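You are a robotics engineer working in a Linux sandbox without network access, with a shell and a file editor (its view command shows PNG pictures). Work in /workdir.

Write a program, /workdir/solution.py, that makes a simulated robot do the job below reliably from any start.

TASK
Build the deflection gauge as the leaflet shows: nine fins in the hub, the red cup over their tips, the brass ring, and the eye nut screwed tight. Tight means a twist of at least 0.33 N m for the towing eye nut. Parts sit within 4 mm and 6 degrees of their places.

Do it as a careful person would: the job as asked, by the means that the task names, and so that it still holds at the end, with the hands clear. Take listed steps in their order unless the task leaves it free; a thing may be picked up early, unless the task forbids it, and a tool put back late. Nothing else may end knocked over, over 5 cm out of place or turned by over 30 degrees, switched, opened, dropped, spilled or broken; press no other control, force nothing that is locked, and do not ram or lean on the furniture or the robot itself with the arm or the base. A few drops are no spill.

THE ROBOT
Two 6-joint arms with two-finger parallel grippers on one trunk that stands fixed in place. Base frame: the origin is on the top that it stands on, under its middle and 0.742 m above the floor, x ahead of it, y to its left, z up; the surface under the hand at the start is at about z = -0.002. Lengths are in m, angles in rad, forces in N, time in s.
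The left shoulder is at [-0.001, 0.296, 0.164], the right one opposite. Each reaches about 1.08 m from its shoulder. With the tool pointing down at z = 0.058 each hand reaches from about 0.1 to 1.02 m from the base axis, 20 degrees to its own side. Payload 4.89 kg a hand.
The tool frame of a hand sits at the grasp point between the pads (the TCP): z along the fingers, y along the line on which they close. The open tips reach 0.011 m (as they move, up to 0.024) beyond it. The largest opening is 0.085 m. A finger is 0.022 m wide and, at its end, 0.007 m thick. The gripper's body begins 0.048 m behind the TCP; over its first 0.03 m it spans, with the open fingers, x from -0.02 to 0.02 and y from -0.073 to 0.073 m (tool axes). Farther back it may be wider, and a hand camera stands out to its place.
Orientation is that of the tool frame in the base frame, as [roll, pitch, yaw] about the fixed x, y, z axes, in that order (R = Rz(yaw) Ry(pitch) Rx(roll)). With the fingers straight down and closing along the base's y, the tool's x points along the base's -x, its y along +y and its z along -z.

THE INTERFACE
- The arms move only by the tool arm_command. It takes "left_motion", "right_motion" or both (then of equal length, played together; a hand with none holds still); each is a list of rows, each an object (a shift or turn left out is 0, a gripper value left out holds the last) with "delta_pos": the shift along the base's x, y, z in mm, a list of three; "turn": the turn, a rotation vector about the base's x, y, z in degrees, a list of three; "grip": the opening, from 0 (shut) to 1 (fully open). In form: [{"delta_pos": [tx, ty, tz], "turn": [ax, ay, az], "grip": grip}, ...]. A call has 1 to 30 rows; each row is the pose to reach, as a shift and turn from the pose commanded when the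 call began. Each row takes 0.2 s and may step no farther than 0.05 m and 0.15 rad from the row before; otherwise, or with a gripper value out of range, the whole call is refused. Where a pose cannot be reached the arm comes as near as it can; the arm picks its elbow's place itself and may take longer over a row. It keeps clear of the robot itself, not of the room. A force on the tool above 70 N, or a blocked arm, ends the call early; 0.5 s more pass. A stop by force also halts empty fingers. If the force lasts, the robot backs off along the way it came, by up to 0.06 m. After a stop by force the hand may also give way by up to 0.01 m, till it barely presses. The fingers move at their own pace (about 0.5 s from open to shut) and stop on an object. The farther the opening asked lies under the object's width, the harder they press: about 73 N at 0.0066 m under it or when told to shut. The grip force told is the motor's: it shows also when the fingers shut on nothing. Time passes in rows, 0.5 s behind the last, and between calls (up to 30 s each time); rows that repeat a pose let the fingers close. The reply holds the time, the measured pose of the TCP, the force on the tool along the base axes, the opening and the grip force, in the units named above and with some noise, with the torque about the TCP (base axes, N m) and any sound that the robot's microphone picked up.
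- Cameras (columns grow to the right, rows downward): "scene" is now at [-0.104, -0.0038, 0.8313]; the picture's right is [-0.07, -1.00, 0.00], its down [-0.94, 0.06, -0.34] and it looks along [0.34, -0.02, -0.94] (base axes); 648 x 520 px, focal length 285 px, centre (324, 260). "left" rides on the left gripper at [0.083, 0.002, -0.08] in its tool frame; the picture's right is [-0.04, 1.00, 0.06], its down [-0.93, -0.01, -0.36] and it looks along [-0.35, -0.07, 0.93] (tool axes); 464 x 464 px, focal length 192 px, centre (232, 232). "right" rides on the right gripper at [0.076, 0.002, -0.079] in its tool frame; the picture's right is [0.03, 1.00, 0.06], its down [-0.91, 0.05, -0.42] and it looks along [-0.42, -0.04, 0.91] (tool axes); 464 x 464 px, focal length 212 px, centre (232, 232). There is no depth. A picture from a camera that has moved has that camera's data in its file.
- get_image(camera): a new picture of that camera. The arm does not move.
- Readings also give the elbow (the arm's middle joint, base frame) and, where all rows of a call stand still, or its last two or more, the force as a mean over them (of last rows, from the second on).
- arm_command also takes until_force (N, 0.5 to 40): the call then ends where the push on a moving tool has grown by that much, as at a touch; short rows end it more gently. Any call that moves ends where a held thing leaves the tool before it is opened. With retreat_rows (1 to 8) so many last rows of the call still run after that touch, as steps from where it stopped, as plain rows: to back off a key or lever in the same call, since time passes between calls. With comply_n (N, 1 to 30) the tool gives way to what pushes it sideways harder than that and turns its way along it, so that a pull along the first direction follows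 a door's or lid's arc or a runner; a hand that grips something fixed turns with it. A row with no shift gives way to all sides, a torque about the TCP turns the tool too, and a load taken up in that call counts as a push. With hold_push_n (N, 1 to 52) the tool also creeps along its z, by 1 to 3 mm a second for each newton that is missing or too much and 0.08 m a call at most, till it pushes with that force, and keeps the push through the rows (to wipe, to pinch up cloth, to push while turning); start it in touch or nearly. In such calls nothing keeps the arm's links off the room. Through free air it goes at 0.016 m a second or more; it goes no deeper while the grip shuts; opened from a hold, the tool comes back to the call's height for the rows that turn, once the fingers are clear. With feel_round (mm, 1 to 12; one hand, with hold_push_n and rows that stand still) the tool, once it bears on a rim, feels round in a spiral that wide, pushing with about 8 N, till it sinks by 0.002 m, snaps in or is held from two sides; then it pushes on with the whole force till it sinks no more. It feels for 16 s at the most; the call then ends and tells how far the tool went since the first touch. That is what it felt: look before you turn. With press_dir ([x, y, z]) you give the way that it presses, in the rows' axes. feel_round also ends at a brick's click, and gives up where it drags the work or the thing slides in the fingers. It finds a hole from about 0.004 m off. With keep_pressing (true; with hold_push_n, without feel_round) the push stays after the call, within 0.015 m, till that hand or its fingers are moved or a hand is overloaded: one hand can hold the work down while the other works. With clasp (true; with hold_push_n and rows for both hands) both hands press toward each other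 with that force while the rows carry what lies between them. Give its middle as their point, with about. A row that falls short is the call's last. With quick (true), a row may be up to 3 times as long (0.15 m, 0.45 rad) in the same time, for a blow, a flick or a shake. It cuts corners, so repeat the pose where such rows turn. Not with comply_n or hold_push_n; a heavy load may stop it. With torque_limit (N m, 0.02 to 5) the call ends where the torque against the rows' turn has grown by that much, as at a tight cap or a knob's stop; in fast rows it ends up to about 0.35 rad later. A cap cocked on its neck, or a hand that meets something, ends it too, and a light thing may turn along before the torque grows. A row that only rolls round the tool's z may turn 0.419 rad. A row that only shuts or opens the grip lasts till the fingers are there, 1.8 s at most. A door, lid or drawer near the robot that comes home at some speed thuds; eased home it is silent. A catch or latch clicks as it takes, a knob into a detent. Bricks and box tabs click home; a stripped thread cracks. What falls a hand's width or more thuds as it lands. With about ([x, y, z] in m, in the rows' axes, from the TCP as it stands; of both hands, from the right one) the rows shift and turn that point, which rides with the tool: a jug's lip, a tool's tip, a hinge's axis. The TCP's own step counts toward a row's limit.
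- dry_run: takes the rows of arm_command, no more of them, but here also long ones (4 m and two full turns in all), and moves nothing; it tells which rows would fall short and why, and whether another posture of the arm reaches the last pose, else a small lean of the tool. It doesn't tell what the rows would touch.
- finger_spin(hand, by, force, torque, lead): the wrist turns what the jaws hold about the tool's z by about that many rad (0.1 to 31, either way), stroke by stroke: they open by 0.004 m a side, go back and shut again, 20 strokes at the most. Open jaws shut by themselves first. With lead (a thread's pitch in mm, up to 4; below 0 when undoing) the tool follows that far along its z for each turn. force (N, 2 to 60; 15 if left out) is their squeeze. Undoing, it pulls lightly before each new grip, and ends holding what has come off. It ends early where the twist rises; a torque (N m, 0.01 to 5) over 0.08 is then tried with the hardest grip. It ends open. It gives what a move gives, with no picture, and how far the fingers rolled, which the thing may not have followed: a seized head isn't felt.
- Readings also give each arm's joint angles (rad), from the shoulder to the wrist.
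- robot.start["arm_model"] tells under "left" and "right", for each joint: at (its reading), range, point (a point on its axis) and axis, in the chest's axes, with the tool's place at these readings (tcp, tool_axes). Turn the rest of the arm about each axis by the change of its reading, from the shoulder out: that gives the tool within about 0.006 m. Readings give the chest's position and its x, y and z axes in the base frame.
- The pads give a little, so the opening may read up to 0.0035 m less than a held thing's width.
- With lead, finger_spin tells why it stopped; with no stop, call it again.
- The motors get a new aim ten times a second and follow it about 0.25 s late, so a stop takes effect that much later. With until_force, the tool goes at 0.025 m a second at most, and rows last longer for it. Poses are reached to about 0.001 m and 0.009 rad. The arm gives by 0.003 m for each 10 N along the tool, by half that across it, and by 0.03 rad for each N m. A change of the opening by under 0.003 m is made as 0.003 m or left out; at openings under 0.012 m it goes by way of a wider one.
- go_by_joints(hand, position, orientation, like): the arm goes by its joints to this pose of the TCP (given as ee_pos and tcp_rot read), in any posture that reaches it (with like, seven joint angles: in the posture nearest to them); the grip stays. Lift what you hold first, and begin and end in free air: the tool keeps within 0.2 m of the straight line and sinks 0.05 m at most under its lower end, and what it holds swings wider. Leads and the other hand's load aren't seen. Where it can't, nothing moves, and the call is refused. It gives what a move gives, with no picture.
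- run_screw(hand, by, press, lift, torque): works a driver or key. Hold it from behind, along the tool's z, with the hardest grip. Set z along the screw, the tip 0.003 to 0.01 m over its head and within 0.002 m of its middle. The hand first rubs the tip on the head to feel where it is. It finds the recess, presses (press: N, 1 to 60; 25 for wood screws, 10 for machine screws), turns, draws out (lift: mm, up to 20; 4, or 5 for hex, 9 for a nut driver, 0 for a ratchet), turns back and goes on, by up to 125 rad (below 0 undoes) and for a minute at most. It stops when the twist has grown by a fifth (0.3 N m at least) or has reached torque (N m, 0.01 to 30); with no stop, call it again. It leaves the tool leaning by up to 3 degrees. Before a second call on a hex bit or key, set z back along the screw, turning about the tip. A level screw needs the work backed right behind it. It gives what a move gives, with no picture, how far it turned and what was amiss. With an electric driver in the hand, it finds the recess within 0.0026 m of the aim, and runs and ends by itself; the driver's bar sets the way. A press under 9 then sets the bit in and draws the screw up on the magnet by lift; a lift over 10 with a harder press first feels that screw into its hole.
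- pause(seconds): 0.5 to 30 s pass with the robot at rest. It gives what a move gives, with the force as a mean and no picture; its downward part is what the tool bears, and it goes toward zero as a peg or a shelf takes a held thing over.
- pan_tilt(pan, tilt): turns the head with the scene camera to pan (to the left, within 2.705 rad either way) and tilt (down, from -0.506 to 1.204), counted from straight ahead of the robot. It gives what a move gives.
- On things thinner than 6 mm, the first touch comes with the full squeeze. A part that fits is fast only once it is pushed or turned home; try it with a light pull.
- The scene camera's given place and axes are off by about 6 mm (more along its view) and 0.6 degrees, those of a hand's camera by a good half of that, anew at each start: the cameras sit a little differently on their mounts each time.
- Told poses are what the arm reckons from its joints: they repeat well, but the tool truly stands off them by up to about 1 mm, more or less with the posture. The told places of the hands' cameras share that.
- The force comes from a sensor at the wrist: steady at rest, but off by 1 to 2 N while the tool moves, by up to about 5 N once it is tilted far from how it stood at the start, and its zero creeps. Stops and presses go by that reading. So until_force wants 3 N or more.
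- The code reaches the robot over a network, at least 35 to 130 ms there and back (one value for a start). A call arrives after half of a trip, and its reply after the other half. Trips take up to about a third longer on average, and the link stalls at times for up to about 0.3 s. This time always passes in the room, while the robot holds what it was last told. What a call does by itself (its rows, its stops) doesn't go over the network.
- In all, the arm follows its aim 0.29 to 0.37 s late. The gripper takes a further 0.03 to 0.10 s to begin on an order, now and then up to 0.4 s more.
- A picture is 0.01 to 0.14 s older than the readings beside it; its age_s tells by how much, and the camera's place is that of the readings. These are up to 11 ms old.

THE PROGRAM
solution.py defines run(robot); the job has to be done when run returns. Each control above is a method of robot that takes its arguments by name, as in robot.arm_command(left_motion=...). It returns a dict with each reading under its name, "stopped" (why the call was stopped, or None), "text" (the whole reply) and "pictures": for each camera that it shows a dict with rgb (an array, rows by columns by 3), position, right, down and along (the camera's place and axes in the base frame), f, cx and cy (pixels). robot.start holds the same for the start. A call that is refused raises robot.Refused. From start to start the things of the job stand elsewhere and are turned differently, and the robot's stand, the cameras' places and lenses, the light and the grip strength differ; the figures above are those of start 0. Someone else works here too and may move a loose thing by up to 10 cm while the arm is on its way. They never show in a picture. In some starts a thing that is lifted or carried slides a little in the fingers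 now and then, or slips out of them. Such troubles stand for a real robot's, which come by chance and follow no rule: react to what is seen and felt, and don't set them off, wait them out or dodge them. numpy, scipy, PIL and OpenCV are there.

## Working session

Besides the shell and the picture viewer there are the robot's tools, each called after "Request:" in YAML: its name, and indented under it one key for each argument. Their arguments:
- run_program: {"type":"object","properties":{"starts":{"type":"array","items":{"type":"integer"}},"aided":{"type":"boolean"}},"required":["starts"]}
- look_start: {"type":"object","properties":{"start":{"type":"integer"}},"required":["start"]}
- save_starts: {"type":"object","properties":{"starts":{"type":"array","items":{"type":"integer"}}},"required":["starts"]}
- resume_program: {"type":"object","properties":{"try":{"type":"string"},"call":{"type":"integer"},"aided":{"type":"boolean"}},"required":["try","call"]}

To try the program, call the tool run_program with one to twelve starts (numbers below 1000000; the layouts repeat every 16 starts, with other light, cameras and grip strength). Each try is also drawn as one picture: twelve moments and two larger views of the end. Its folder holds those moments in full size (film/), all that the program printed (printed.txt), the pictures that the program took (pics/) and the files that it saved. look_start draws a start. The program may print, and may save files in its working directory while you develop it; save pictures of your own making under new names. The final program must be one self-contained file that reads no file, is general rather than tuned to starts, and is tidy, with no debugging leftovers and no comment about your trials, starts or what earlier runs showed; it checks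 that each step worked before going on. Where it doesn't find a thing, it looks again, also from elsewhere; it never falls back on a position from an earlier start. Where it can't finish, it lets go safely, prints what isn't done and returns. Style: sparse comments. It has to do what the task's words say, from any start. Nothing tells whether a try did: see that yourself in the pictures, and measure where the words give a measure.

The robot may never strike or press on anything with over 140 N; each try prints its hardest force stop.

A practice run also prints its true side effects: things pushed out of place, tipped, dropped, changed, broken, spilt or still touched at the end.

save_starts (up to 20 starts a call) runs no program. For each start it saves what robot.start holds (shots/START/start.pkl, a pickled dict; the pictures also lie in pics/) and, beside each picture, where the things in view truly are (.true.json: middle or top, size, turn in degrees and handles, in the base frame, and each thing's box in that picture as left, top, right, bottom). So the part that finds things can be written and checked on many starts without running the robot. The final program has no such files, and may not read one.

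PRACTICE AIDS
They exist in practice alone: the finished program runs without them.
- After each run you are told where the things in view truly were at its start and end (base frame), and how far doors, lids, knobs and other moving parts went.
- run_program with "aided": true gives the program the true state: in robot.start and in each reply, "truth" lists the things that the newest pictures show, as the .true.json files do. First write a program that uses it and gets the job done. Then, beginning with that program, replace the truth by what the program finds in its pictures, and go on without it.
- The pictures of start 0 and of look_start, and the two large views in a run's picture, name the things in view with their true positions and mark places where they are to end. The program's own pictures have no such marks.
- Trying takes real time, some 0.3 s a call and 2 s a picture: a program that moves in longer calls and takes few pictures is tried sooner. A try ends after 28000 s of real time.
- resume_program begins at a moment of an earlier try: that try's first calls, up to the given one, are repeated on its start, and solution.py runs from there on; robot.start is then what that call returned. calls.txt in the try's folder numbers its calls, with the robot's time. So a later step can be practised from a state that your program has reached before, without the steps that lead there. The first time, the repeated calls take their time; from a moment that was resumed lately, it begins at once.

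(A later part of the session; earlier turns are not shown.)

```bash
cd /workdir && cat src/e_find.py src/f_things.py
```

```text
# ---------------------------------------------------------------- finding things

BENCH_AREA = np.array([(-0.06, -0.52), (0.46, 0.52)])


class Level:
    """The edges that the views agree on in one level plane."""
    CELL = 0.002

    def __init__(self, views, z, area=BENCH_AREA):
        self.z, self.grid = z, level_grid(area[0] - 0.1, area[1] + 0.1, self.CELL, z)
        field, weights = np.zeros((*self.grid.shape[:2], 2), np.float32), 0.5
        for view in views:
            pixels, shown = view.open_to(self.grid)
            ranges = np.linalg.norm(view.eye - self.grid, axis=-1)
            weight = shown * np.clip(((view.eye[2] - z) / ranges - 0.35) / 0.4, 0, 1) * np.minimum(0.45 / ranges, 2)
            if weight.any():
                edges = edge_field(sample(view.rgb, pixels))
                grain = 2.5 * np.median(np.linalg.norm(edges[weight > 0], axis=-1)) + 0.005
                field += crests(edges, grain) * weight[..., None]
                weights = weights + weight[..., None]
        field /= weights
        self.field = cv2.GaussianBlur(field, (0, 0), 1) - cv2.GaussianBlur(field, (0, 0), 8)

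    def likely(self, shape, size, rests, count):
        """The poses, each a rest shifted along the bench, where the shape's edges at this level fit best."""
        maps = []
        for T in rests:
            points, tangents = shape.placed(pose(axes=T[:3, :3])).outline(Z * 100)
            points = points * size + T[:3, 3]
            keep = (np.abs(points[:, 2] - self.z) < 0.012) & (np.abs(tangents[:, 2]) < 0.8)
            cells = np.round(points[keep, :2] / self.CELL).astype(int)
            half = np.abs(cells).max()
            kernel = np.zeros((2 * half + 1, 2 * half + 1, 2), np.float32)
            np.add.at(kernel, (cells[:, 1] + half, cells[:, 0] + half), -doubled(tangents[keep]) / keep.sum())
            maps.append(sum(cv2.filter2D(self.field[..., k], -1, kernel[..., k], borderType=cv2.BORDER_CONSTANT)
                            for k in (0, 1)))
        return peaks(maps, rests, self.grid, count)


def peaks(maps, rests, grid, count):
    which, best, found = np.argmax(maps, 0), np.max(maps, 0), []
    for _ in range(count):
        x, y = cv2.minMaxLoc(best)[3]
        found.append(shifted(rests[which[y, x]], grid[y, x] * (1, 1, 0)))
        cv2.circle(best, (x, y), 14, -1, -1)
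    return found


def spun(T, count, whole=2 * np.pi):
    return [flat_pose(0, 0, 0, whole * k / count) @ T for k in range(count)]


def nearest_views(views, point, count):
    """The views that show a point best."""
    around = point + np.vstack([np.eye(3), -np.eye(3)[:2]])[None] * 0.025
    worth = [view.open_to(around)[1].mean() / np.linalg.norm(view.eye - point) for view in views]
    return [views[k] for k in np.argsort(worth)[::-1][:count]]


def on_bench(T, shift, yaw, size=0.0):
    return Slack(pose(T[:3, 3]), (shift, shift, 0.0005), (0, 0, yaw), size)


def find_hub(views, bench):
    guesses = Level(views, bench + HUB_TOP * 0.96).likely(HUB, 0.96, spun(pose(Z * bench), 4, 2 * np.pi / FINS), 3)
    fits = [Fit(HUB, T, 0.96, on_bench(T, 0.002, 0.08, 0.06), nearest_views(views, T[:3, 3] + Z * 0.03, 8))
            for T in guesses]
    return max((fit.search().refine() for fit in fits), key=lambda fit: fit.score)


def faces_of(shape, T, size):
    return apply(T, shape.faces * size)


def in_slot(T, size, lean):
    return Slack(T @ pose(np.array([0.009, 0, 0.012]) * size), (0.001, 0.001, 0.0005), (lean, lean / 2, 0.03))


def fit_rack(views, T, size, slots):
    """Fits of a rack and then of each fin in it, which may lean in its slot."""
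    def fin_faces(T):
        return [faces_of(FIN.placed(seat), T, size) for seat in rack_seats(slots)]

    rack = Fit(rack_shape(slots), T, size, on_bench(T, 0.005, 0.04), views, np.vstack(fin_faces(T)))
    T = rack.search((4, 2, 1), 200).refine().T
    fits, faces = [rack], fin_faces(T) + [faces_of(rack.shape, T, size)]
    for k, seat in enumerate(rack_seats(slots)):
        foot = T @ grown(seat, size)
        fin = Fit(FIN, foot, size, in_slot(foot, size, 0.06), views, np.vstack(faces[:k] + faces[k + 1:]))
        fits.append(fin.search((2, 1), 200).refine((2.5, 1.5)))
    return fits


def find_racks(views, bench, size):
    """For each rack, the fits of the rack and of its fins."""
    seeds, racks = [], []
    ledge, foot = np.array([0.013, 0, 0.147]) * size, np.array([0.009, 0, 0.012]) * size
    rests = spun(pose((-ledge[0], 0, bench + 0.008)), 36)
    for T in Level(views, bench + 0.155 * size).likely(FIN, size, rests, 24):
        near = nearest_views(views, T[:3, 3] + Z * 0.08, 7)
        for G in (T, turned_about(T, apply(T, ledge), Z * np.pi)):
            slack = Slack(G @ pose(ledge), (0.006, 0.002, 0.0005), (0.05, 0.02, 0.12))
            seeds.append(Fit(FIN, G, size, slack, near).search().refine((2.5, 1.5)))
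    for seed in sorted(seeds, key=lambda fit: -fit.score)[:FINS + 3]:
        fins = [fit for rack in racks for fit in rack[1:]]
        if len(fins) < FINS and all(gap(seed.T, fin.T)[0] > 0.05 for fin in fins):
            upright = flat_pose(*apply(seed.T, foot)[:2], bench + 0.02 * size, yaw_of(seed.T)) @ pose(-foot)
            rack = max((fit_rack(seed.views, upright @ inverse(grown(seat, size)), size, slots)
                        for slots in (4, 5) for seat in rack_seats(slots)),
                       key=lambda fits: sum(fit.score - 0.22 for fit in fits))
            if np.median([fit.score for fit in rack]) > 0.3:
                racks.append(rack)
    return racks


def find_stray_fin(views, size, bench, area, solids, blockers, cell=0.004):
    """Fits of a fin that rests on the bench or on a holder in any attitude, its middle within an area."""
    outline = strokes(FIN_CORNERS / MM, 12).edges
    middle, border = outline[:, 0].mean(0), int(0.09 / cell)
    grid = level_grid(area[0] - border * cell, area[1] + border * cell, cell, bench + 0.003)
    volume = []
    for level in range(int(0.21 / cell)):
        points = grid + Z * level * cell
        forms, shown = (sum(each) for each in zip(*(view.edge_forms(points, blockers) for view in views)))
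        volume.append(forms * ((solid_distances(points, solids).min(-1) > 0.002) / (shown + 1))[..., None])
    volume = np.array(volume, np.float32)
    inner, found = grid[border:-border, border:-border], []
    for pitch in np.arange(-1.5, 1.55, 0.125):
        for roll in np.linspace(0, 2 * np.pi, 4 * int(1 + 5.9 * np.cos(pitch)), endpoint=False):
            rest = pose(axes=turn(Y * (np.pi / 2 + pitch)) @ turn(Z * roll)) @ pose(-middle * size)
            for floor in (0, HUB_TOP * size)[:1 + (abs(pitch) > 0.9)]:
                rests, maps = spun(shifted(rest, Z * (floor - apply(rest, FIN_CORNERS * size)[:, 2].min())), 52), []
                for T in rests:
                    cells = np.round(apply(T, outline[:, 0] * size) / cell).astype(int) + (border, border, 0)
                    maps.append(sum(volume[z, y:y + inner.shape[0], x:x + inner.shape[1]] @ form
                                    for (x, y, z), form in zip(cells, squares(np.float32(outline[:, 1] @ T[:3, :3].T)))))
                found.append((np.max(maps), shifted(peaks(maps, rests, inner, 1)[0], Z * (bench + 0.002))))

    def fitted(T):
        return Fit(FIN, T, size, Slack(pose(apply(T, middle * size)), 0.002, 0.07), views, blockers).search().refine()

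    fits = sorted((fitted(T) for _, T in sorted(found, key=first)[-20:]), key=lambda fit: -fit.score)
    lookalikes = [pose(Z * 0.16 * size, turn(X * np.pi)), pose(Z * 0.171 * size, turn(X * np.pi)), pose(Z * 0.014), pose(-Z * 0.014)]
    return fits + [fitted(fit.T @ T) for fit in fits[:4] for T in lookalikes]


def tints(view, points):
    """How red and how blue a grid of points looks, and which of them the view shows."""
    pixels, shown = view.open_to(points)
    return np.log(sample(view.rgb, pixels) + 8) @ np.array([(1, -0.5), (-1, -0.5), (0, 1)]), shown


def standing_out(fit, tint):
    """How much more of a tint a fitted thing has than most of what lies around it."""
    inner = faces_of(fit.shape, fit.T, fit.size).mean(1)
    outer = inner.mean(0) + spokes(32) * (0.012 + 0.6 * np.ptp(inner, axis=0).max())
    seen = [[colours[shown] @ tint for colours, shown in (tints(view, inner[None]), tints(view, outer[None]))]
            for view in fit.views]
    return np.median([a.mean() - np.quantile(b, 0.75) for a, b in seen if len(a) and len(b)] or [0.0])


def bare_bench(views, bench):
    """A grid on the bench, and where enough views show the colour of its wood."""
    grid = level_grid((-0.45, -0.7), (0.75, 0.7), 0.005, bench)
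    middle = np.all(np.abs(grid[..., :2] - (0.16, 0)) < (0.16, 0.33), -1)
    votes = 0
    for hand in HANDS:
        tint, shown = map(np.array, zip(*(tints(view, grid) for view in views if view.hand == hand)))
        blue = tint[..., 1] - np.median(tint[shown & middle, 1])
        votes = votes + (shown * ((np.abs(blue + 0.1) < 0.2) - 0.15)).sum(0)
    return grid, (votes > 0).astype(np.float32)


def find_leaflet(views, grid, bare):
    """The leaflet's stand, sought where the bench's colour has a hole of its size."""
    rests, maps = spun(pose(Z * grid[0, 0, 2]), 24, np.pi), []
    for T in rests:
        out = (np.abs(apply(inverse(T), level_grid((-0.28, -0.28), (0.281, 0.281), 0.005, 0))[..., :2]) - LEAFLET_HALF)
        inside, around = out.max(-1) < 0, np.abs(out.max(-1) - 0.025) < 0.025
        maps.append(cv2.filter2D(bare, -1, around / around.sum() - inside / inside.sum(), borderType=cv2.BORDER_CONSTANT))
    fits = [Fit(LEAFLET, T @ pose(Y * k * 0.03), 1.0, Slack(T, (0.01, 0.02, 0), (0, 0, 0.06), 0.06), views)
            for T in peaks(maps, rests, grid, 4) for k in (-1, 0, 1)]
    return max((fit.search((8, 4, 4, 2, 1)).refine() for fit in fits), key=lambda fit: (fit.score - 0.1) * fit.count)


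# ---------------------------------------------------------------- the things and how they can be held

Grasp = collections.namedtuple("Grasp", "T width opening cost seating", defaults=[True])


def pinch(tips, width, play, cost):
    """The grasp that brings the finger tips to a pose."""
    return Grasp(tips @ pose(-Z * finger_reach(width)), width, min(width + play, FULL_OPEN), cost)


def round_grasps(floor, width, pitches=(0, 0.3, -0.3, 0.6, -0.6)):
    """Grasps across an upright cylinder that keep the finger tips above a floor."""
    return [pinch(tool_down(Z * (floor + 0.005 * abs(pitch)), yaw, pitch) @ pose(-X * 0.006 * np.sign(pitch)),
                  width, 0.014, 1.5 * abs(pitch))
            for pitch in pitches for yaw in np.arange(24) * np.pi / 12]


def slab(a, b, depth, half):
    """A block that lies to the left of the edge from a to b, both given as (x, z) in mm."""
    a, b = (np.array([x, 0, z]) * MM for x, z in (a, b))
    inward = np.cross(unit(b - a), Y)
    return block(pose((a + b + inward * depth * MM) / 2, axes_from(b - a, inward)),
                 (np.linalg.norm(b - a) / 2, half * MM, depth * MM / 2))


class Thing:
    name, shape, body, middle, tint, scatter = "", None, (), np.zeros(3), (0.0, 0.0), ()

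    def __init__(self, T, size):
        self.T, self.size, self.seat = T, size, None

    @property
    def centre(self):
        return apply(self.T, self.middle * self.size)

    @property
    def faces(self):
        return faces_of(self.shape, self.T, self.size)

    @property
    def upright(self):
        return self.T[2, 2] > 0.9

    def solids(self):
        return [(grown(frame, self.size) @ inverse(self.T), half * self.size, rim * self.size, is_round)
                for frame, half, rim, is_round in self.body]

    def balls(self, T):
        points = np.vstack([self.shape.edges[:, 0], self.shape.chords[:, 0]])
        points = points[np.unique(np.round(points / 0.014), axis=0, return_index=True)[1]]
        return np.column_stack([apply(T, points * self.size), np.full(len(points), 0.002)])

    def rests(self):
        """For each face that it may lie on: its pose on the bench, and how many headings look different."""
        return [(np.eye(4), 1)]

    def grasps(self):
        """Grasps, in its own frame, with which it can be put in its place."""
        return []

    def passing_grasps(self):
        """Grasps with which it can only be handed to the other hand."""
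        return []


class Leaflet(Thing):
    name, shape = "leaflet", LEAFLET
    body = slab((97.5, 0), (0, 269), 8, 215), slab((0, 269), (-97.5, 0), 8, 215), slab((-50, 0), (50, 0), 130, 215)


class Rack(Thing):
    name, middle = "rack", Z * HUB_TOP

    def __init__(self, T, size, slots):
        super().__init__(T, size)
        self.shape, self.slots = rack_shape(slots), [grown(seat, size) for seat in rack_seats(slots)]
        half = self.shape.faces[..., 1].max() / MM
        self.body = slab((-36, 0), (36, 0), 8, half), slab((-28, 0), (22.2, 0), 33, half)

    def rests(self):
        return [(np.eye(4), 72)]


class Hub(Thing):
    name, shape, middle, scatter = "hub", HUB, Z * HUB_TOP, [(0.22, 0.18)]
    body = drum(0, 0, 0, HUB_TOP, HUB_RADIUS), drum(0, 0, 0, 0.194, 0.0102), drum(0, 0, 0, STUD_TOP, 0.0055)

    def rests(self):
        return [(np.eye(4), 36)]

    def grasps(self):
        return round_grasps(0.171 * self.size, 0.0204 * self.size, (0, 0.3, -0.3))


class Fin(Thing):
    name, shape, middle = "fin", FIN, np.array([0.028, 0, 0.085])
    scatter = (0.19, 0.06), (0.18, 0.12), (0.17, 0.18)
    body = (slab((0, 160), (0, 0), 8.1, 2.5), slab((0, 147), (0, 24), 28, 2.5), slab((60, 45), (60, 112), 35, 2.5),
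            slab((60, 112), (27, 147), 24, 2.5))

    def face_grasps(self, x, z, leans, cost=0.0):
        return [pinch(tool_down(np.array([x, 0, z]) * self.size, yaw, lean * np.cos(yaw)) @ pose(Z * 0.018),
                      0.005 * self.size, 0.011, cost + 2 * abs(lean - leans[0]) + yaw / 2)
                for lean in leans for yaw in (0, np.pi)]

    def grasps(self):
        return self.face_grasps(0.034, 0.129, (0.1, 0.2, 0.45, 0.75)) + self.face_grasps(0.04, 0.13, (0, -0.15, -0.3), 0.5)

    def steadying_grasps(self):
        return self.face_grasps(0.054, 0.098, (1.0, 0.8, 1.2))

    def passing_grasps(self):
        across = [pose(np.array([0.03, 0, z]) * self.size, axes_from(Z * end, Y * side)) @ pose(Z * 0.0012)
                  for z in (0.072, 0.1) for end in (-1, 1) for side in (-1, 1)]
        return ([pinch(T, 0.06 * self.size, 0.014, 0) for T in across] + self.face_grasps(0.04, 0.08, (1.6, 1.2, 2.0))
                + [grasp for z in (0.06, 0.085) for grasp in self.face_grasps(0.0, z, (-1.6, -1.3, -1.9, -0.9, -2.3))])


class Cup(Thing):
    name, shape, middle, tint = "red cup", CUP, Z * 0.014, (0.3, 0.0)
    body = drum(0, 0, 0, 0.016, 0.0303), drum(0, 0, 0, 0.0305, 0.0177)
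    OVER = pose(Z * 0.0305, turn(X * np.pi))

    def rests(self):
        return [(np.eye(4), 1), (self.OVER, 1)]

    def grasps(self):
        return round_grasps(0.018 * self.size + 0.002, 0.0354 * self.size)

    def passing_grasps(self):
        return [grasp._replace(T=grown(self.OVER, self.size) @ grasp.T)
                for grasp in round_grasps(0.019 * self.size, 0.0606 * self.size)]


class Ring(Thing):
    name, shape, middle, tint = "brass ring", RING, Z * 0.005, (0.0, -0.3)
    body = [drum(0, 0, 0, 0.01, 0.0186)]

    def grasps(self):
        return round_grasps(0.002, 0.0372 * self.size)


class Nut(Thing):
    name, shape, middle, tint = "eye nut", NUT, Z * 0.0371, (0.0, 0.6)
    body = drum(0, 0, 0, 0.02, 0.0144), block(pose(Z * 0.037), (0.0051, 0.022, 0.022))

    def rests(self):
        return [(pose((-0.0362, 0, 0.0178), turn(Y * 1.792) @ turn(Z * np.pi)), 12), (np.eye(4), 12)]

    def grasps(self):
        return [pinch(tool_down(Z * (0.0207 * self.size + 0.002), yaw), 0.0102 * self.size, 0.02, 0)
                for yaw in (-np.pi / 2, np.pi / 2)]

    def passing_grasps(self):
        collar = pose(Z * (0.0155 * self.size - 0.011))
        return [pinch(collar @ pose(axes=turn(Z * (side + roll)) @ turn(Y * lean) @ axes_from(Z * end, -X)) @ pose(Z * 0.006),
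                      0.0288 * self.size, 0.014, abs(roll) + abs(lean) + 0.2 * end)
                for side in (0, np.pi) for roll in (0, 0.25, -0.25) for lean in (0, 0.3, 0.6, -0.2) for end in (-1, 1)]


def worth_of(fit, thing):
    return fit.score * min(1.0, fit.count / 50) + standing_out(fit, thing.tint)


def find_loose(thing, shape, views, bench, area, solids, blockers):
    """Fits of a thing at the likeliest places where it may rest on the bench within an area."""
    size, fits = thing.size, []
    if isinstance(thing, Fin):
        return find_stray_fin(views, size, bench, area, solids, blockers)
    for rest, headings in thing.rests():
        rest = shifted(grown(rest, size), Z * bench)
        level = Level(views, apply(rest, thing.middle * size)[2], area)
        for T in level.likely(shape, size, spun(rest, headings), 6):
            centre = apply(T, thing.middle * size)
            if solid_distances(centre[None], solids).min() > 0.002:
                near, slack = nearest_views(views, centre, 6), on_bench(pose(centre), 0.002, 0.15)
                fits += [Fit(shape, turned_about(T, centre, Z * yaw), size, slack, near, blockers)
                         for yaw in np.linspace(0, 2 * np.pi, min(headings, 12), endpoint=False)]
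    return [fit.search((2, 2, 1), 150).refine((2.5, 1.5)) for fit in fits]
```

```bash
cd /workdir && cat src/g_arm.py src/h_cell.py
```

```text
# ---------------------------------------------------------------- moving the arms

HIGH = 0.35


class Mishap(Exception):
    """A step that went wrong; another attempt may mend it."""


def eased(hand, a, b):
    """Calls' worth of tool poses that lead from one posture to another, each ending at rest."""
    count = 2
    while count < 29:
        t = np.linspace(0, 1, count + 1)[:, None]
        poses = chain(hand, a + (b - a) * (0.4 * t + 0.6 * t * t * (3 - 2 * t)))[1]
        excess = np.max([np.divide(gap(A, B), (0.046, 0.14)) for A, B in zip(poses, poses[1:])])
        if excess <= 1:
            if max(gap(poses[0], T)[1] for T in poses) > 2.8:
                break
            return [list(poses[1:])]
        count = max(count + 1, int(count * excess))
    return eased(hand, a, (a + b) / 2) + eased(hand, (a + b) / 2, b)


class Arm:
    CAMERA, GAZE = np.array([0.08, 0, -0.08]), unit((-0.2, 0, 1))

    def __init__(self, cell, hand):
        self.cell, self.hand = cell, hand
        self.mount, self.seating = np.eye(4), True
        self.load = self.hold = self.least_width = None

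    @property
    def other(self):
        return self.cell.arms[OTHER[self.hand]]

    def reads(self, name):
        return np.array(self.cell.now[f"{self.hand}_{name}"], float)

    @property
    def tool(self):
        return pose(self.reads("ee_pos"), Rotation.from_euler("xyz", self.reads("tcp_rot")).as_matrix())

    @property
    def joints(self):
        return np.delete(self.reads("joint angles"), 2)

    @property
    def width(self):
        return float(np.clip(self.reads("width"), 0, FULL_OPEN))

    @property
    def roll_left(self):
        """How far the wrist can still turn clockwise."""
        return 2.85 - self.joints[5] * MIRROR[self.hand][1]

    def balls(self, q=None):
        centres, radii = arm_balls(self.hand, self.joints if q is None else q, hand_balls(self.width))
        return np.column_stack([centres[0], radii])

    def carry(self, thing, hold=None):
        self.load, self.hold, self.least_width = thing, hold, 0.5 * self.width
        if thing:
            thing.T = self.tool @ hold

    def space(self, opening=None, skip=(), load=None, hold=None, alone=False):
        """The room for this arm; alone leaves out the other arm, which can step aside."""
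        load, hold, other = load or self.load, self.hold if hold is None else hold, self.other
        balls = hand_balls(self.width if opening is None else opening)
        if load and load not in skip:
            balls = np.vstack([balls, load.balls(hold)])
        robot = [] if alone else arm_solids(other.hand, other.joints, other.width)
        return Space(self.hand, balls, self.cell.room([load, *skip]), robot)

    def rows(self, poses, opening=None):
        start, rows, last = self.tool, [], np.zeros(3)
        for T in poses:
            vector = turn_vector(T[:3, :3] @ start[:3, :3].T)
            turns = vector + np.array([[-1], [0], [1]]) * 2 * np.pi * unit(vector)
            last = turns[np.linalg.norm(turns - last, axis=1).argmin()]
            rows.append({"delta_pos": ((T - start)[:3, 3] / MM).tolist(), "turn": np.degrees(last).tolist()})
            if opening is not None:
                rows[-1]["grip"] = float(np.clip(opening / FULL_OPEN, 0, 1))
        return {f"{self.hand}_motion": rows}

    def play(self, poses, opening=None, **options):
        """Leads the tool through poses; tells whether it got to their end without a stop."""
        self.cell.now = self.cell.robot.arm_command(**self.rows([*poses, poses[-1]], opening), **options)
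        for arm in self.cell.arms.values():
            if arm.load:
                thing, thing.T = arm.load, arm.tool @ arm.hold
                if arm.width < arm.least_width:
                    arm.carry(None)
                    self.cell.lose(thing, "slipped out of the fingers")
        return not self.cell.now["stopped"]

    def move(self, T, step=0.02, **options):
        distance, angle = gap(self.tool, T)
        return self.play(line(self.tool, T, max(step, distance / 28), max(0.1, angle / 28)), **options)

    def shift(self, by, step=0.02, **options):
        return self.move(shifted(self.tool, by), step, **options)

    def grip(self, opening):
        if abs(opening - self.width) > 0.002:
            self.play([self.tool] * 3, opening)

    def can_follow(self, way, onward):
        some = way[::-1][::int(np.ceil(len(way) / (30 - len(onward))))][::-1]
        try:
            return "every row" in self.cell.robot.dry_run(**self.rows([*some, *onward]))["text"]
        except self.cell.robot.Refused:
            return False

    def travel(self, q, onward=()):
        """Goes to a posture by a free way, if there is one and the onward poses can follow."""
        space = self.space()
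        if self.load:  # a load may slide down on the way
            lower = inverse(self.tool) @ shifted(self.load.T, -Z * 0.02)
            space.tool_balls = np.vstack([space.tool_balls, self.load.balls(lower)])
        corners = space.path(self.joints, q, self.cell.rng)
        if corners is None:
            return False
        calls = [poses for a, b in zip(corners, corners[1:]) for poses in eased(self.hand, a, b)]
        if not self.can_follow(list(itertools.chain(*calls)), onward):
            return False
        self.follow(calls)
        return True

    def rise(self):
        for height in (HIGH + 0.05, HIGH, HIGH - 0.07):
            q = joints_for(self.hand, shifted(self.tool, Z * (height - self.tool[2, 3])))
            if self.tool[2, 3] > height - 0.02 or q is not None and self.space().admits(q, self.joints, 0.015) and self.travel(q):
                return

    def follow(self, calls):
        for poses in calls:
            if not self.play(line(self.tool, poses[0], 0.045, 0.14) + poses[1:]) or gap(self.tool, poses[-1])[0] > 0.008:
                raise Mishap(f"the {self.hand} arm was held up on its way")

    def reach(self, poses, opening=None):
        """Goes to the first of some poses, with the other arm out of the way of them all."""
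        space = self.space(opening, alone=True)
        rows = space.straight(poses)
        if rows is None or not self.can_swing(rows[0, 0]):
            return False
        if not self.other.load and not self.other.make_room(*arm_balls(self.hand, rows, space.tool_balls)):
            return False
        if not self.travel(rows[0], poses[1:] + [shifted(poses[-1], 0.003 * out) for out in spokes(4)[1:]]):
            return False
        if opening is not None:
            self.grip(opening)
        return True

    def can_swing(self, to):
        """Whether the low shoulder clears the things on the bench while the first joint turns to an angle."""
        rows = np.tile(self.joints, (int(abs(to - self.joints[0]) / 0.08) + 2, 1))
        rows[:, 0] = np.linspace(rows[0, 0], to, len(rows))
        centres, radii = arm_balls(self.hand, rows, np.zeros((0, 4)))
        gaps = (solid_distances(centres[:, :5], self.cell.room([self.load])) - radii[:5, None]).min(1)
        return np.all(gaps >= np.minimum(0.006, gaps[0] - 0.001))

    def make_room(self, centres, radii):
        """Steps away from where the other arm's balls will be."""
        def clearance(q):
            return min((solid_distances(centres, arm_solids(self.hand, q, self.width)) - radii[:, None]).min(), 0.08)

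        now, space = self.joints, self.space()
        if clearance(now) > 0.05:
            return True
        rests = [np.array([q1, q2, q3, q2 + q3, np.pi / 2, 0.9 * now[5]])
                 for q1 in (now[0], *np.arange(-1.2, 1.7, 0.2)) if self.can_swing(q1)
                 for q2, q3 in ((-0.6, 2.0), (-0.3, 1.5), (-0.6, 1.6), (0, 1.1), (-0.4, 1.0))]
        rests = [q for q in rests if clearance(q) > max(clearance(now) + 0.005, 0.012) and space.leeway(q) > 0.008]
        rests.sort(key=lambda q: joint_travel(q, now) - 30 * clearance(q))
        return any(self.travel(q) for q in rests[:5]) or clearance(now) > 0.012

    def picture(self):
        picture = self.cell.robot.get_image(camera=self.hand)["pictures"][self.hand]
        return View(picture, self.hand, self.mount, np.vstack([self.balls(), self.other.balls()]))

    def look(self, point, radius, distances, merit, skip=()):
        """A view of what lies around a point, from a direction of high merit; None if there is no room for it."""
        space, now, options = self.space(), self.joints, []
        screens, around = self.cell.solids(skip) + space.robot, point + spokes(8) * radius
        for rise, out, distance in itertools.product((0.15, 0.5, 0.85, 1.2), spokes(10)[1:], distances):
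            back = np.cos(rise) * out + np.sin(rise) * Z
            eye = point + back * distance
            rays = around + np.arange(0.04, distance, 0.01)[:, None, None] * unit(eye - around)
            shown = (solid_distances(rays, screens).min((0, 2)) > 0.003).mean()
            if merit(back) > 0 and shown > 0.4:
                for roll in spokes(8)[1:]:
                    R = axes_from(Z, -back) @ axes_from(roll, Z) @ axes_from(X, self.GAZE).T
                    q = joints_for(self.hand, pose(eye - R @ self.CAMERA, R))
                    if q is not None:
                        options.append((0.5 * joint_travel(q, now) + 4 * distance - 2 * merit(back) - 3 * shown, q))
        options.sort(key=first)
        free = (q for _, q in options if space.admits(q, now, 0.018) and self.can_swing(q[0]) and self.sees(q, point))
        return self.picture() if any(self.travel(q) for q in itertools.islice(free, 4)) else None

    def sees(self, q, point):
        eye = apply(tool_at(self.hand, q), self.CAMERA)
        rays = unit(point + spokes(4) * 0.015 - eye)
        return ball_ranges(eye, rays, np.vstack([self.balls(q), FIXED_BALLS])).min() > np.linalg.norm(point - eye)


# ---------------------------------------------------------------- what is where

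def lookout(hand, q1, out, target, roll):
    """A posture with the given first joint whose camera looks from high up toward a target."""
    ahead, side = np.array([np.cos(q1), np.sin(q1), 0]), np.array([-np.sin(q1), np.cos(q1), 0])
    wrist = (SHOULDER * (1, 1, 0) + SIDE_STEP * side + out * ahead + (HIGH + HAND) * Z) * MIRROR[hand]
    lean = np.cross(-Z, unit(target - wrist))
    z = turn(unit(lean) * min(np.arcsin(np.linalg.norm(lean)), 0.6)) @ -Z
    q = joints_for(hand, pose((*(wrist + HAND * z)[:2], HIGH), axes_from(-ahead * MIRROR[hand], z)))
    return None if q is None else np.append(q[:5], roll)


class Cell:
    """The robot and what it knows of the bench."""

    def __init__(self, robot):
        self.robot, self.now, self.rng = robot, robot.start, np.random.default_rng(0)
        self.arms = {hand: Arm(self, hand) for hand in HANDS}
        self.bench, self.things, self.missing = -0.005, [], {}
        self.hub, self.fins, self.cup, self.ring, self.nut = None, [], None, None, None

    def solids(self, skip=()):
        return [solid for thing in self.things if thing not in skip for solid in thing.solids()]

    def room(self, skip=()):
        """The bench, the things on it, and the space in which a missing thing may well be."""
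        unknown = [drum(x, y, 0, high, radius) for thing, (x, y, _) in self.missing.items() for high, radius in thing.scatter]
        return [block(pose(Z * (self.bench - 0.05)), (2, 2, 0.05))] + BOUNDS + unknown + self.solids(skip)

    def seated(self):
        return [thing for thing in self.things if thing.seat is not None]

    def racks(self):
        return [thing for thing in self.things if isinstance(thing, Rack)]

    def fins_at(self, T):
        return [fin for fin in self.fins if fin in self.things and not self.holder(fin) and gap(T, fin.T)[0] < 0.012]

    def group(self, thing):
        """A thing and the parts that sit on it."""
        if isinstance(thing, Rack):
            return [thing] + [fin for slot in thing.slots for fin in self.fins_at(thing.T @ slot)]
        return [thing] + (self.seated() if thing is self.hub else [])

    def whole_shape(self, thing):
        return sum((part.shape.placed(grown(inverse(thing.T) @ part.T, 1 / thing.size)) for part in self.group(thing)), Shape())

    def holder(self, thing):
        return next((arm for arm in self.arms.values() if arm.load is thing), None)

    def seats(self, part):
        """Poses on the hub where the part may go next, each with a cost."""
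        if not isinstance(part, Fin):
            height = {self.cup: CUP_SEAT, self.ring: RING_SEAT, self.nut: NUT_SEAT}[part]
            return [(0.0, T) for T in spun(pose(Z * height * part.size), 16)]
        slots = [grown(seat, part.size) for seat in HUB_SEATS]
        filled = [any(fin.seat is not None and np.allclose(fin.seat, T) for fin in self.fins) for T in slots]
        return [(0.0 if filled[k - 1] or not any(filled) else 3.0 if filled[(k + 1) % FINS] else 6.0, slots[k])
                for k in range(FINS) if not filled[k]]

    def fold(self):
        """Lifts both hands high and draws them in, without sweeping the shoulders over the bench."""
        for arm in self.arms.values():
            arm.shift(Z * max(0.0, HIGH - arm.tool[2, 3]), 0.03, opening=0.016)
        for arm in self.arms.values():
            q, usual = arm.joints, joints_for(arm.hand, arm.tool)
            folded = np.array([q[0], -0.6, 2.0, 1.4, np.pi / 2, np.clip(q[5], -2.9, 2.9)])
            if usual is not None and np.abs(usual - q).max() < 0.1 and q[0] < 1.1:
                arm.follow(eased(arm.hand, q, folded))
                continue
            for folded[0] in (q[0], min(q[0], 1.0)):
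                T = tool_at(arm.hand, folded)
                self.now = self.robot.go_by_joints(
                    hand=arm.hand, position=T[:3, 3].tolist(), like=np.insert(folded, 2, 0).tolist(),
                    orientation=Rotation.from_matrix(T[:3, :3]).as_euler("xyz").tolist())

    def look_round(self, arm):
        views, q1 = [], arm.joints[0]
        rolls = np.linspace(2.6, -2.6, 7) * (1 if arm.joints[5] > 0 else -1)
        for roll, out, y in zip(rolls, (0.25, 0.5, 0.25, 0.38, 0.25, 0.5, 0.25), (-0.25, -0.25, 0, 0.25, -0.3, 0, 0.2)):
            for more in (0, 0.04, -0.05, 0.08, -0.1):
                q = lookout(arm.hand, q1, out + more, (0.17, y, 0) * MIRROR[arm.hand], roll)
                if q is not None and abs(q[1]) < 0.7 and arm.space().leeway(np.linspace(arm.joints, q, 20)) > 0.015:
                    calls = eased(arm.hand, arm.joints, q)
                    arm.follow(calls[:-1] + [calls[-1] + calls[-1][-1:]])
                    views.append(arm.picture())
                    break
        return views

    def survey(self):
        self.fold()
        views, self.things = [], []
        for least_q1 in (-np.pi, 0.3, 0.9):
            heights = []
            for arm in self.arms.values():
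                if arm.joints[0] < least_q1:
                    arm.travel(np.array([least_q1, -0.5, 1.9, 1.4, np.pi / 2, arm.joints[5]]))
                views += self.look_round(arm)
                heights.append(calibrate([view for view in views if view.hand == arm.hand], self.bench))
            self.bench = np.average([z for z, _ in heights], weights=[matches + 1 for _, matches in heights])
            hub, leaflet = find_hub(views, self.bench), find_leaflet(views, *bare_bench(views, self.bench))
            size = hub.size if hub.score > 0.35 else 0.96
            racks = find_racks(views, self.bench, size)
            self.hub, self.fins = Hub(hub.T, size), [Fin(fit.T, size) for rack in racks for fit in rack[1:]]
            self.things = [Rack(rack[0].T, size, len(rack) - 1) for rack in racks] + self.fins
            self.things += [Leaflet(leaflet.T, leaflet.size)] * int(leaflet.score > 0.18) + [self.hub] * int(hub.score > 0.35)
            if self.hub in self.things and len(self.fins) >= FINS:
                break
        else:
            raise Mishap("the hub or some of the fins are nowhere to be seen")
        self.cup, self.ring, self.nut = (kind(pose((0.1, 0, self.bench)), size) for kind in (Cup, Ring, Nut))
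        self.missing = {part: part.centre for part in (self.cup, self.ring, self.nut) if not self.find(part, views, BENCH_AREA)}

    def look_about(self, point, radius, count, distances, skip, facing=Z):
        """Views from several sides of what lies around a point."""
        def merit(back):
            novelty = min([0.8] + [np.linalg.norm(back - unit(view.eye - point)) for view in views])
            return novelty * (back[2] > 0.7 and abs(back @ facing) > 0.45)

        views = []
        for _ in range(count):
            arms = sorted(self.arms.values(), key=lambda arm: (bool(arm.load), np.linalg.norm(arm.tool[:3, 3] - point)))
            views += itertools.islice(filter(None, (arm.look(point, radius, distances, merit, skip) for arm in arms)), 1)
        return views

    def find(self, thing, views, area):
        """Seeks a thing in the free slots, then on the bench; tells whether it was found."""
        group, size, berths = self.group(thing), thing.size, self.berths(thing)
        blockers, is_fin = self.blockers(group), isinstance(thing, Fin)
        fits = [Fit(thing.shape, T, size, in_slot(T, size, 0.08), views, blockers).search().refine() for T, _ in berths]
        found = [(0.0, None)] + [(worth_of(fit, thing), fit.T) for fit in fits]
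        if not is_fin or max(map(first, found)) < 0.4:
            fits = find_loose(thing, self.whole_shape(thing), views, self.bench, area, self.solids(group) + FIXED, blockers)
            found += [(worth_of(fit, thing) - 0.08 * is_fin, fit.T) for fit in fits]
        worth, best = max(found, key=first)
        if worth < 0.4:
            return False
        self.put(thing, best)
        thing.seat = next((seat for T, seat in berths if np.all(np.less(gap(T, thing.T), (0.003, 0.07)))), None)
        if thing not in self.things:
            self.things.append(thing)
        return True

    def berths(self, thing):
        """Poses off the bench into which a thing may have fallen, each with its seat if that is on the hub."""
        if isinstance(thing, Fin):
            slots = [rack.T @ slot for rack in self.racks() for slot in rack.slots]
            slots = [T for T in slots if self.fins_at(T) in ([], [thing])]
            return [(T, None) for T in slots] + [(self.hub.T @ seat, seat) for _, seat in self.seats(thing)]
        return [(self.hub.T @ seat, seat) for _, seat in self.seats(thing)[:1]] if thing in (self.cup, self.ring) else []

    def review(self, views):
        """Follows racks that the views show to have been shifted."""
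        for rack in self.racks():
            shape, blockers = self.whole_shape(rack), self.blockers(self.group(rack))
            fit = Fit(shape, rack.T, rack.size, on_bench(rack.T, 0.004, 0.04), views, blockers).search().refine()
            if fit.count > 150 and fit.score > 0.35:
                self.put(rack, fit.T)
            elif fit.count > 150:
                self.find(rack, views, rack.centre[:2] + [[-0.15], [0.15]])

    def search(self, thing):
        """Looks for a thing where it was last, then all over the bench."""
        for arm in self.arms.values():
            arm.rise()
        last, views, skip = np.append(self.missing[thing][:2], self.bench + 0.03), [], self.group(thing)
        spots = [np.array([x, y, last[2]]) for x in (0.05, 0.29) for y in (-0.36, -0.12, 0.12, 0.36)]
        for spot in [last] + sorted(spots, key=lambda spot: np.linalg.norm(spot - last)):
            views = views[-2:] + self.look_about(spot, 0.07, 3 if spot is last else 2, (0.26, 0.33, 0.4), skip)
            if views:
                self.review(views)
            if views and self.find(thing, views, spot[:2] + [[-0.14], [0.14]]):
                facing, radius = (thing.T[:3, 1], 0.04) if isinstance(thing, Fin) else (Z, 0.02)
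                close = self.look_about(thing.centre, radius, 2, (0.18, 0.24, 0.32, 0.4), skip, facing)
                close += nearest_views(views, thing.centre, 3 - len(close))
                if self.find(thing, close, thing.centre[:2] + [[-0.03], [0.03]]):
                    del self.missing[thing]
                    return
                self.things.remove(thing)
        raise Mishap(f"the {thing.name} is nowhere to be seen")

    def put(self, thing, T):
        change = T @ inverse(thing.T)
        for part in self.group(thing):
            part.T = change @ part.T
        thing.T = T

    def blockers(self, skip):
        return np.vstack([thing.faces for thing in self.things if thing not in skip])

    def sight(self, thing, view):
        """Brings a thing's pose up to date from one close view; tells whether the thing is there."""
        if self.holder(thing):
            slack = Slack(pose(thing.centre), 0.0015, 0.03)
        elif isinstance(thing, Fin) and thing.upright:
            slack = in_slot(thing.T, thing.size, 0.02)
        else:
            slack = on_bench(pose(thing.centre), 0.003, 0.08)
        fit = Fit(self.whole_shape(thing), thing.T, thing.size, slack, [view], self.blockers(self.group(thing)))
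        if worth_of(fit.search((4, 2, 1)).refine(), thing) < 0.3:
            return False
        self.put(thing, fit.T)
        if thing is self.hub:  # the fins have play, so only the hub's own edges tell its exact place
            fit = Fit(HUB_BASE, thing.T, thing.size, on_bench(thing.T, 0.001, 0.02), [view], self.blockers([thing]))
            self.put(thing, fit.refine((2.5, 1.5)).T)
        return True

    def lose(self, thing, how="is no longer where it was"):
        thing.seat = None
        self.things.remove(thing)
        self.missing[thing] = thing.centre
        raise Mishap(f"the {thing.name} {how}")
```

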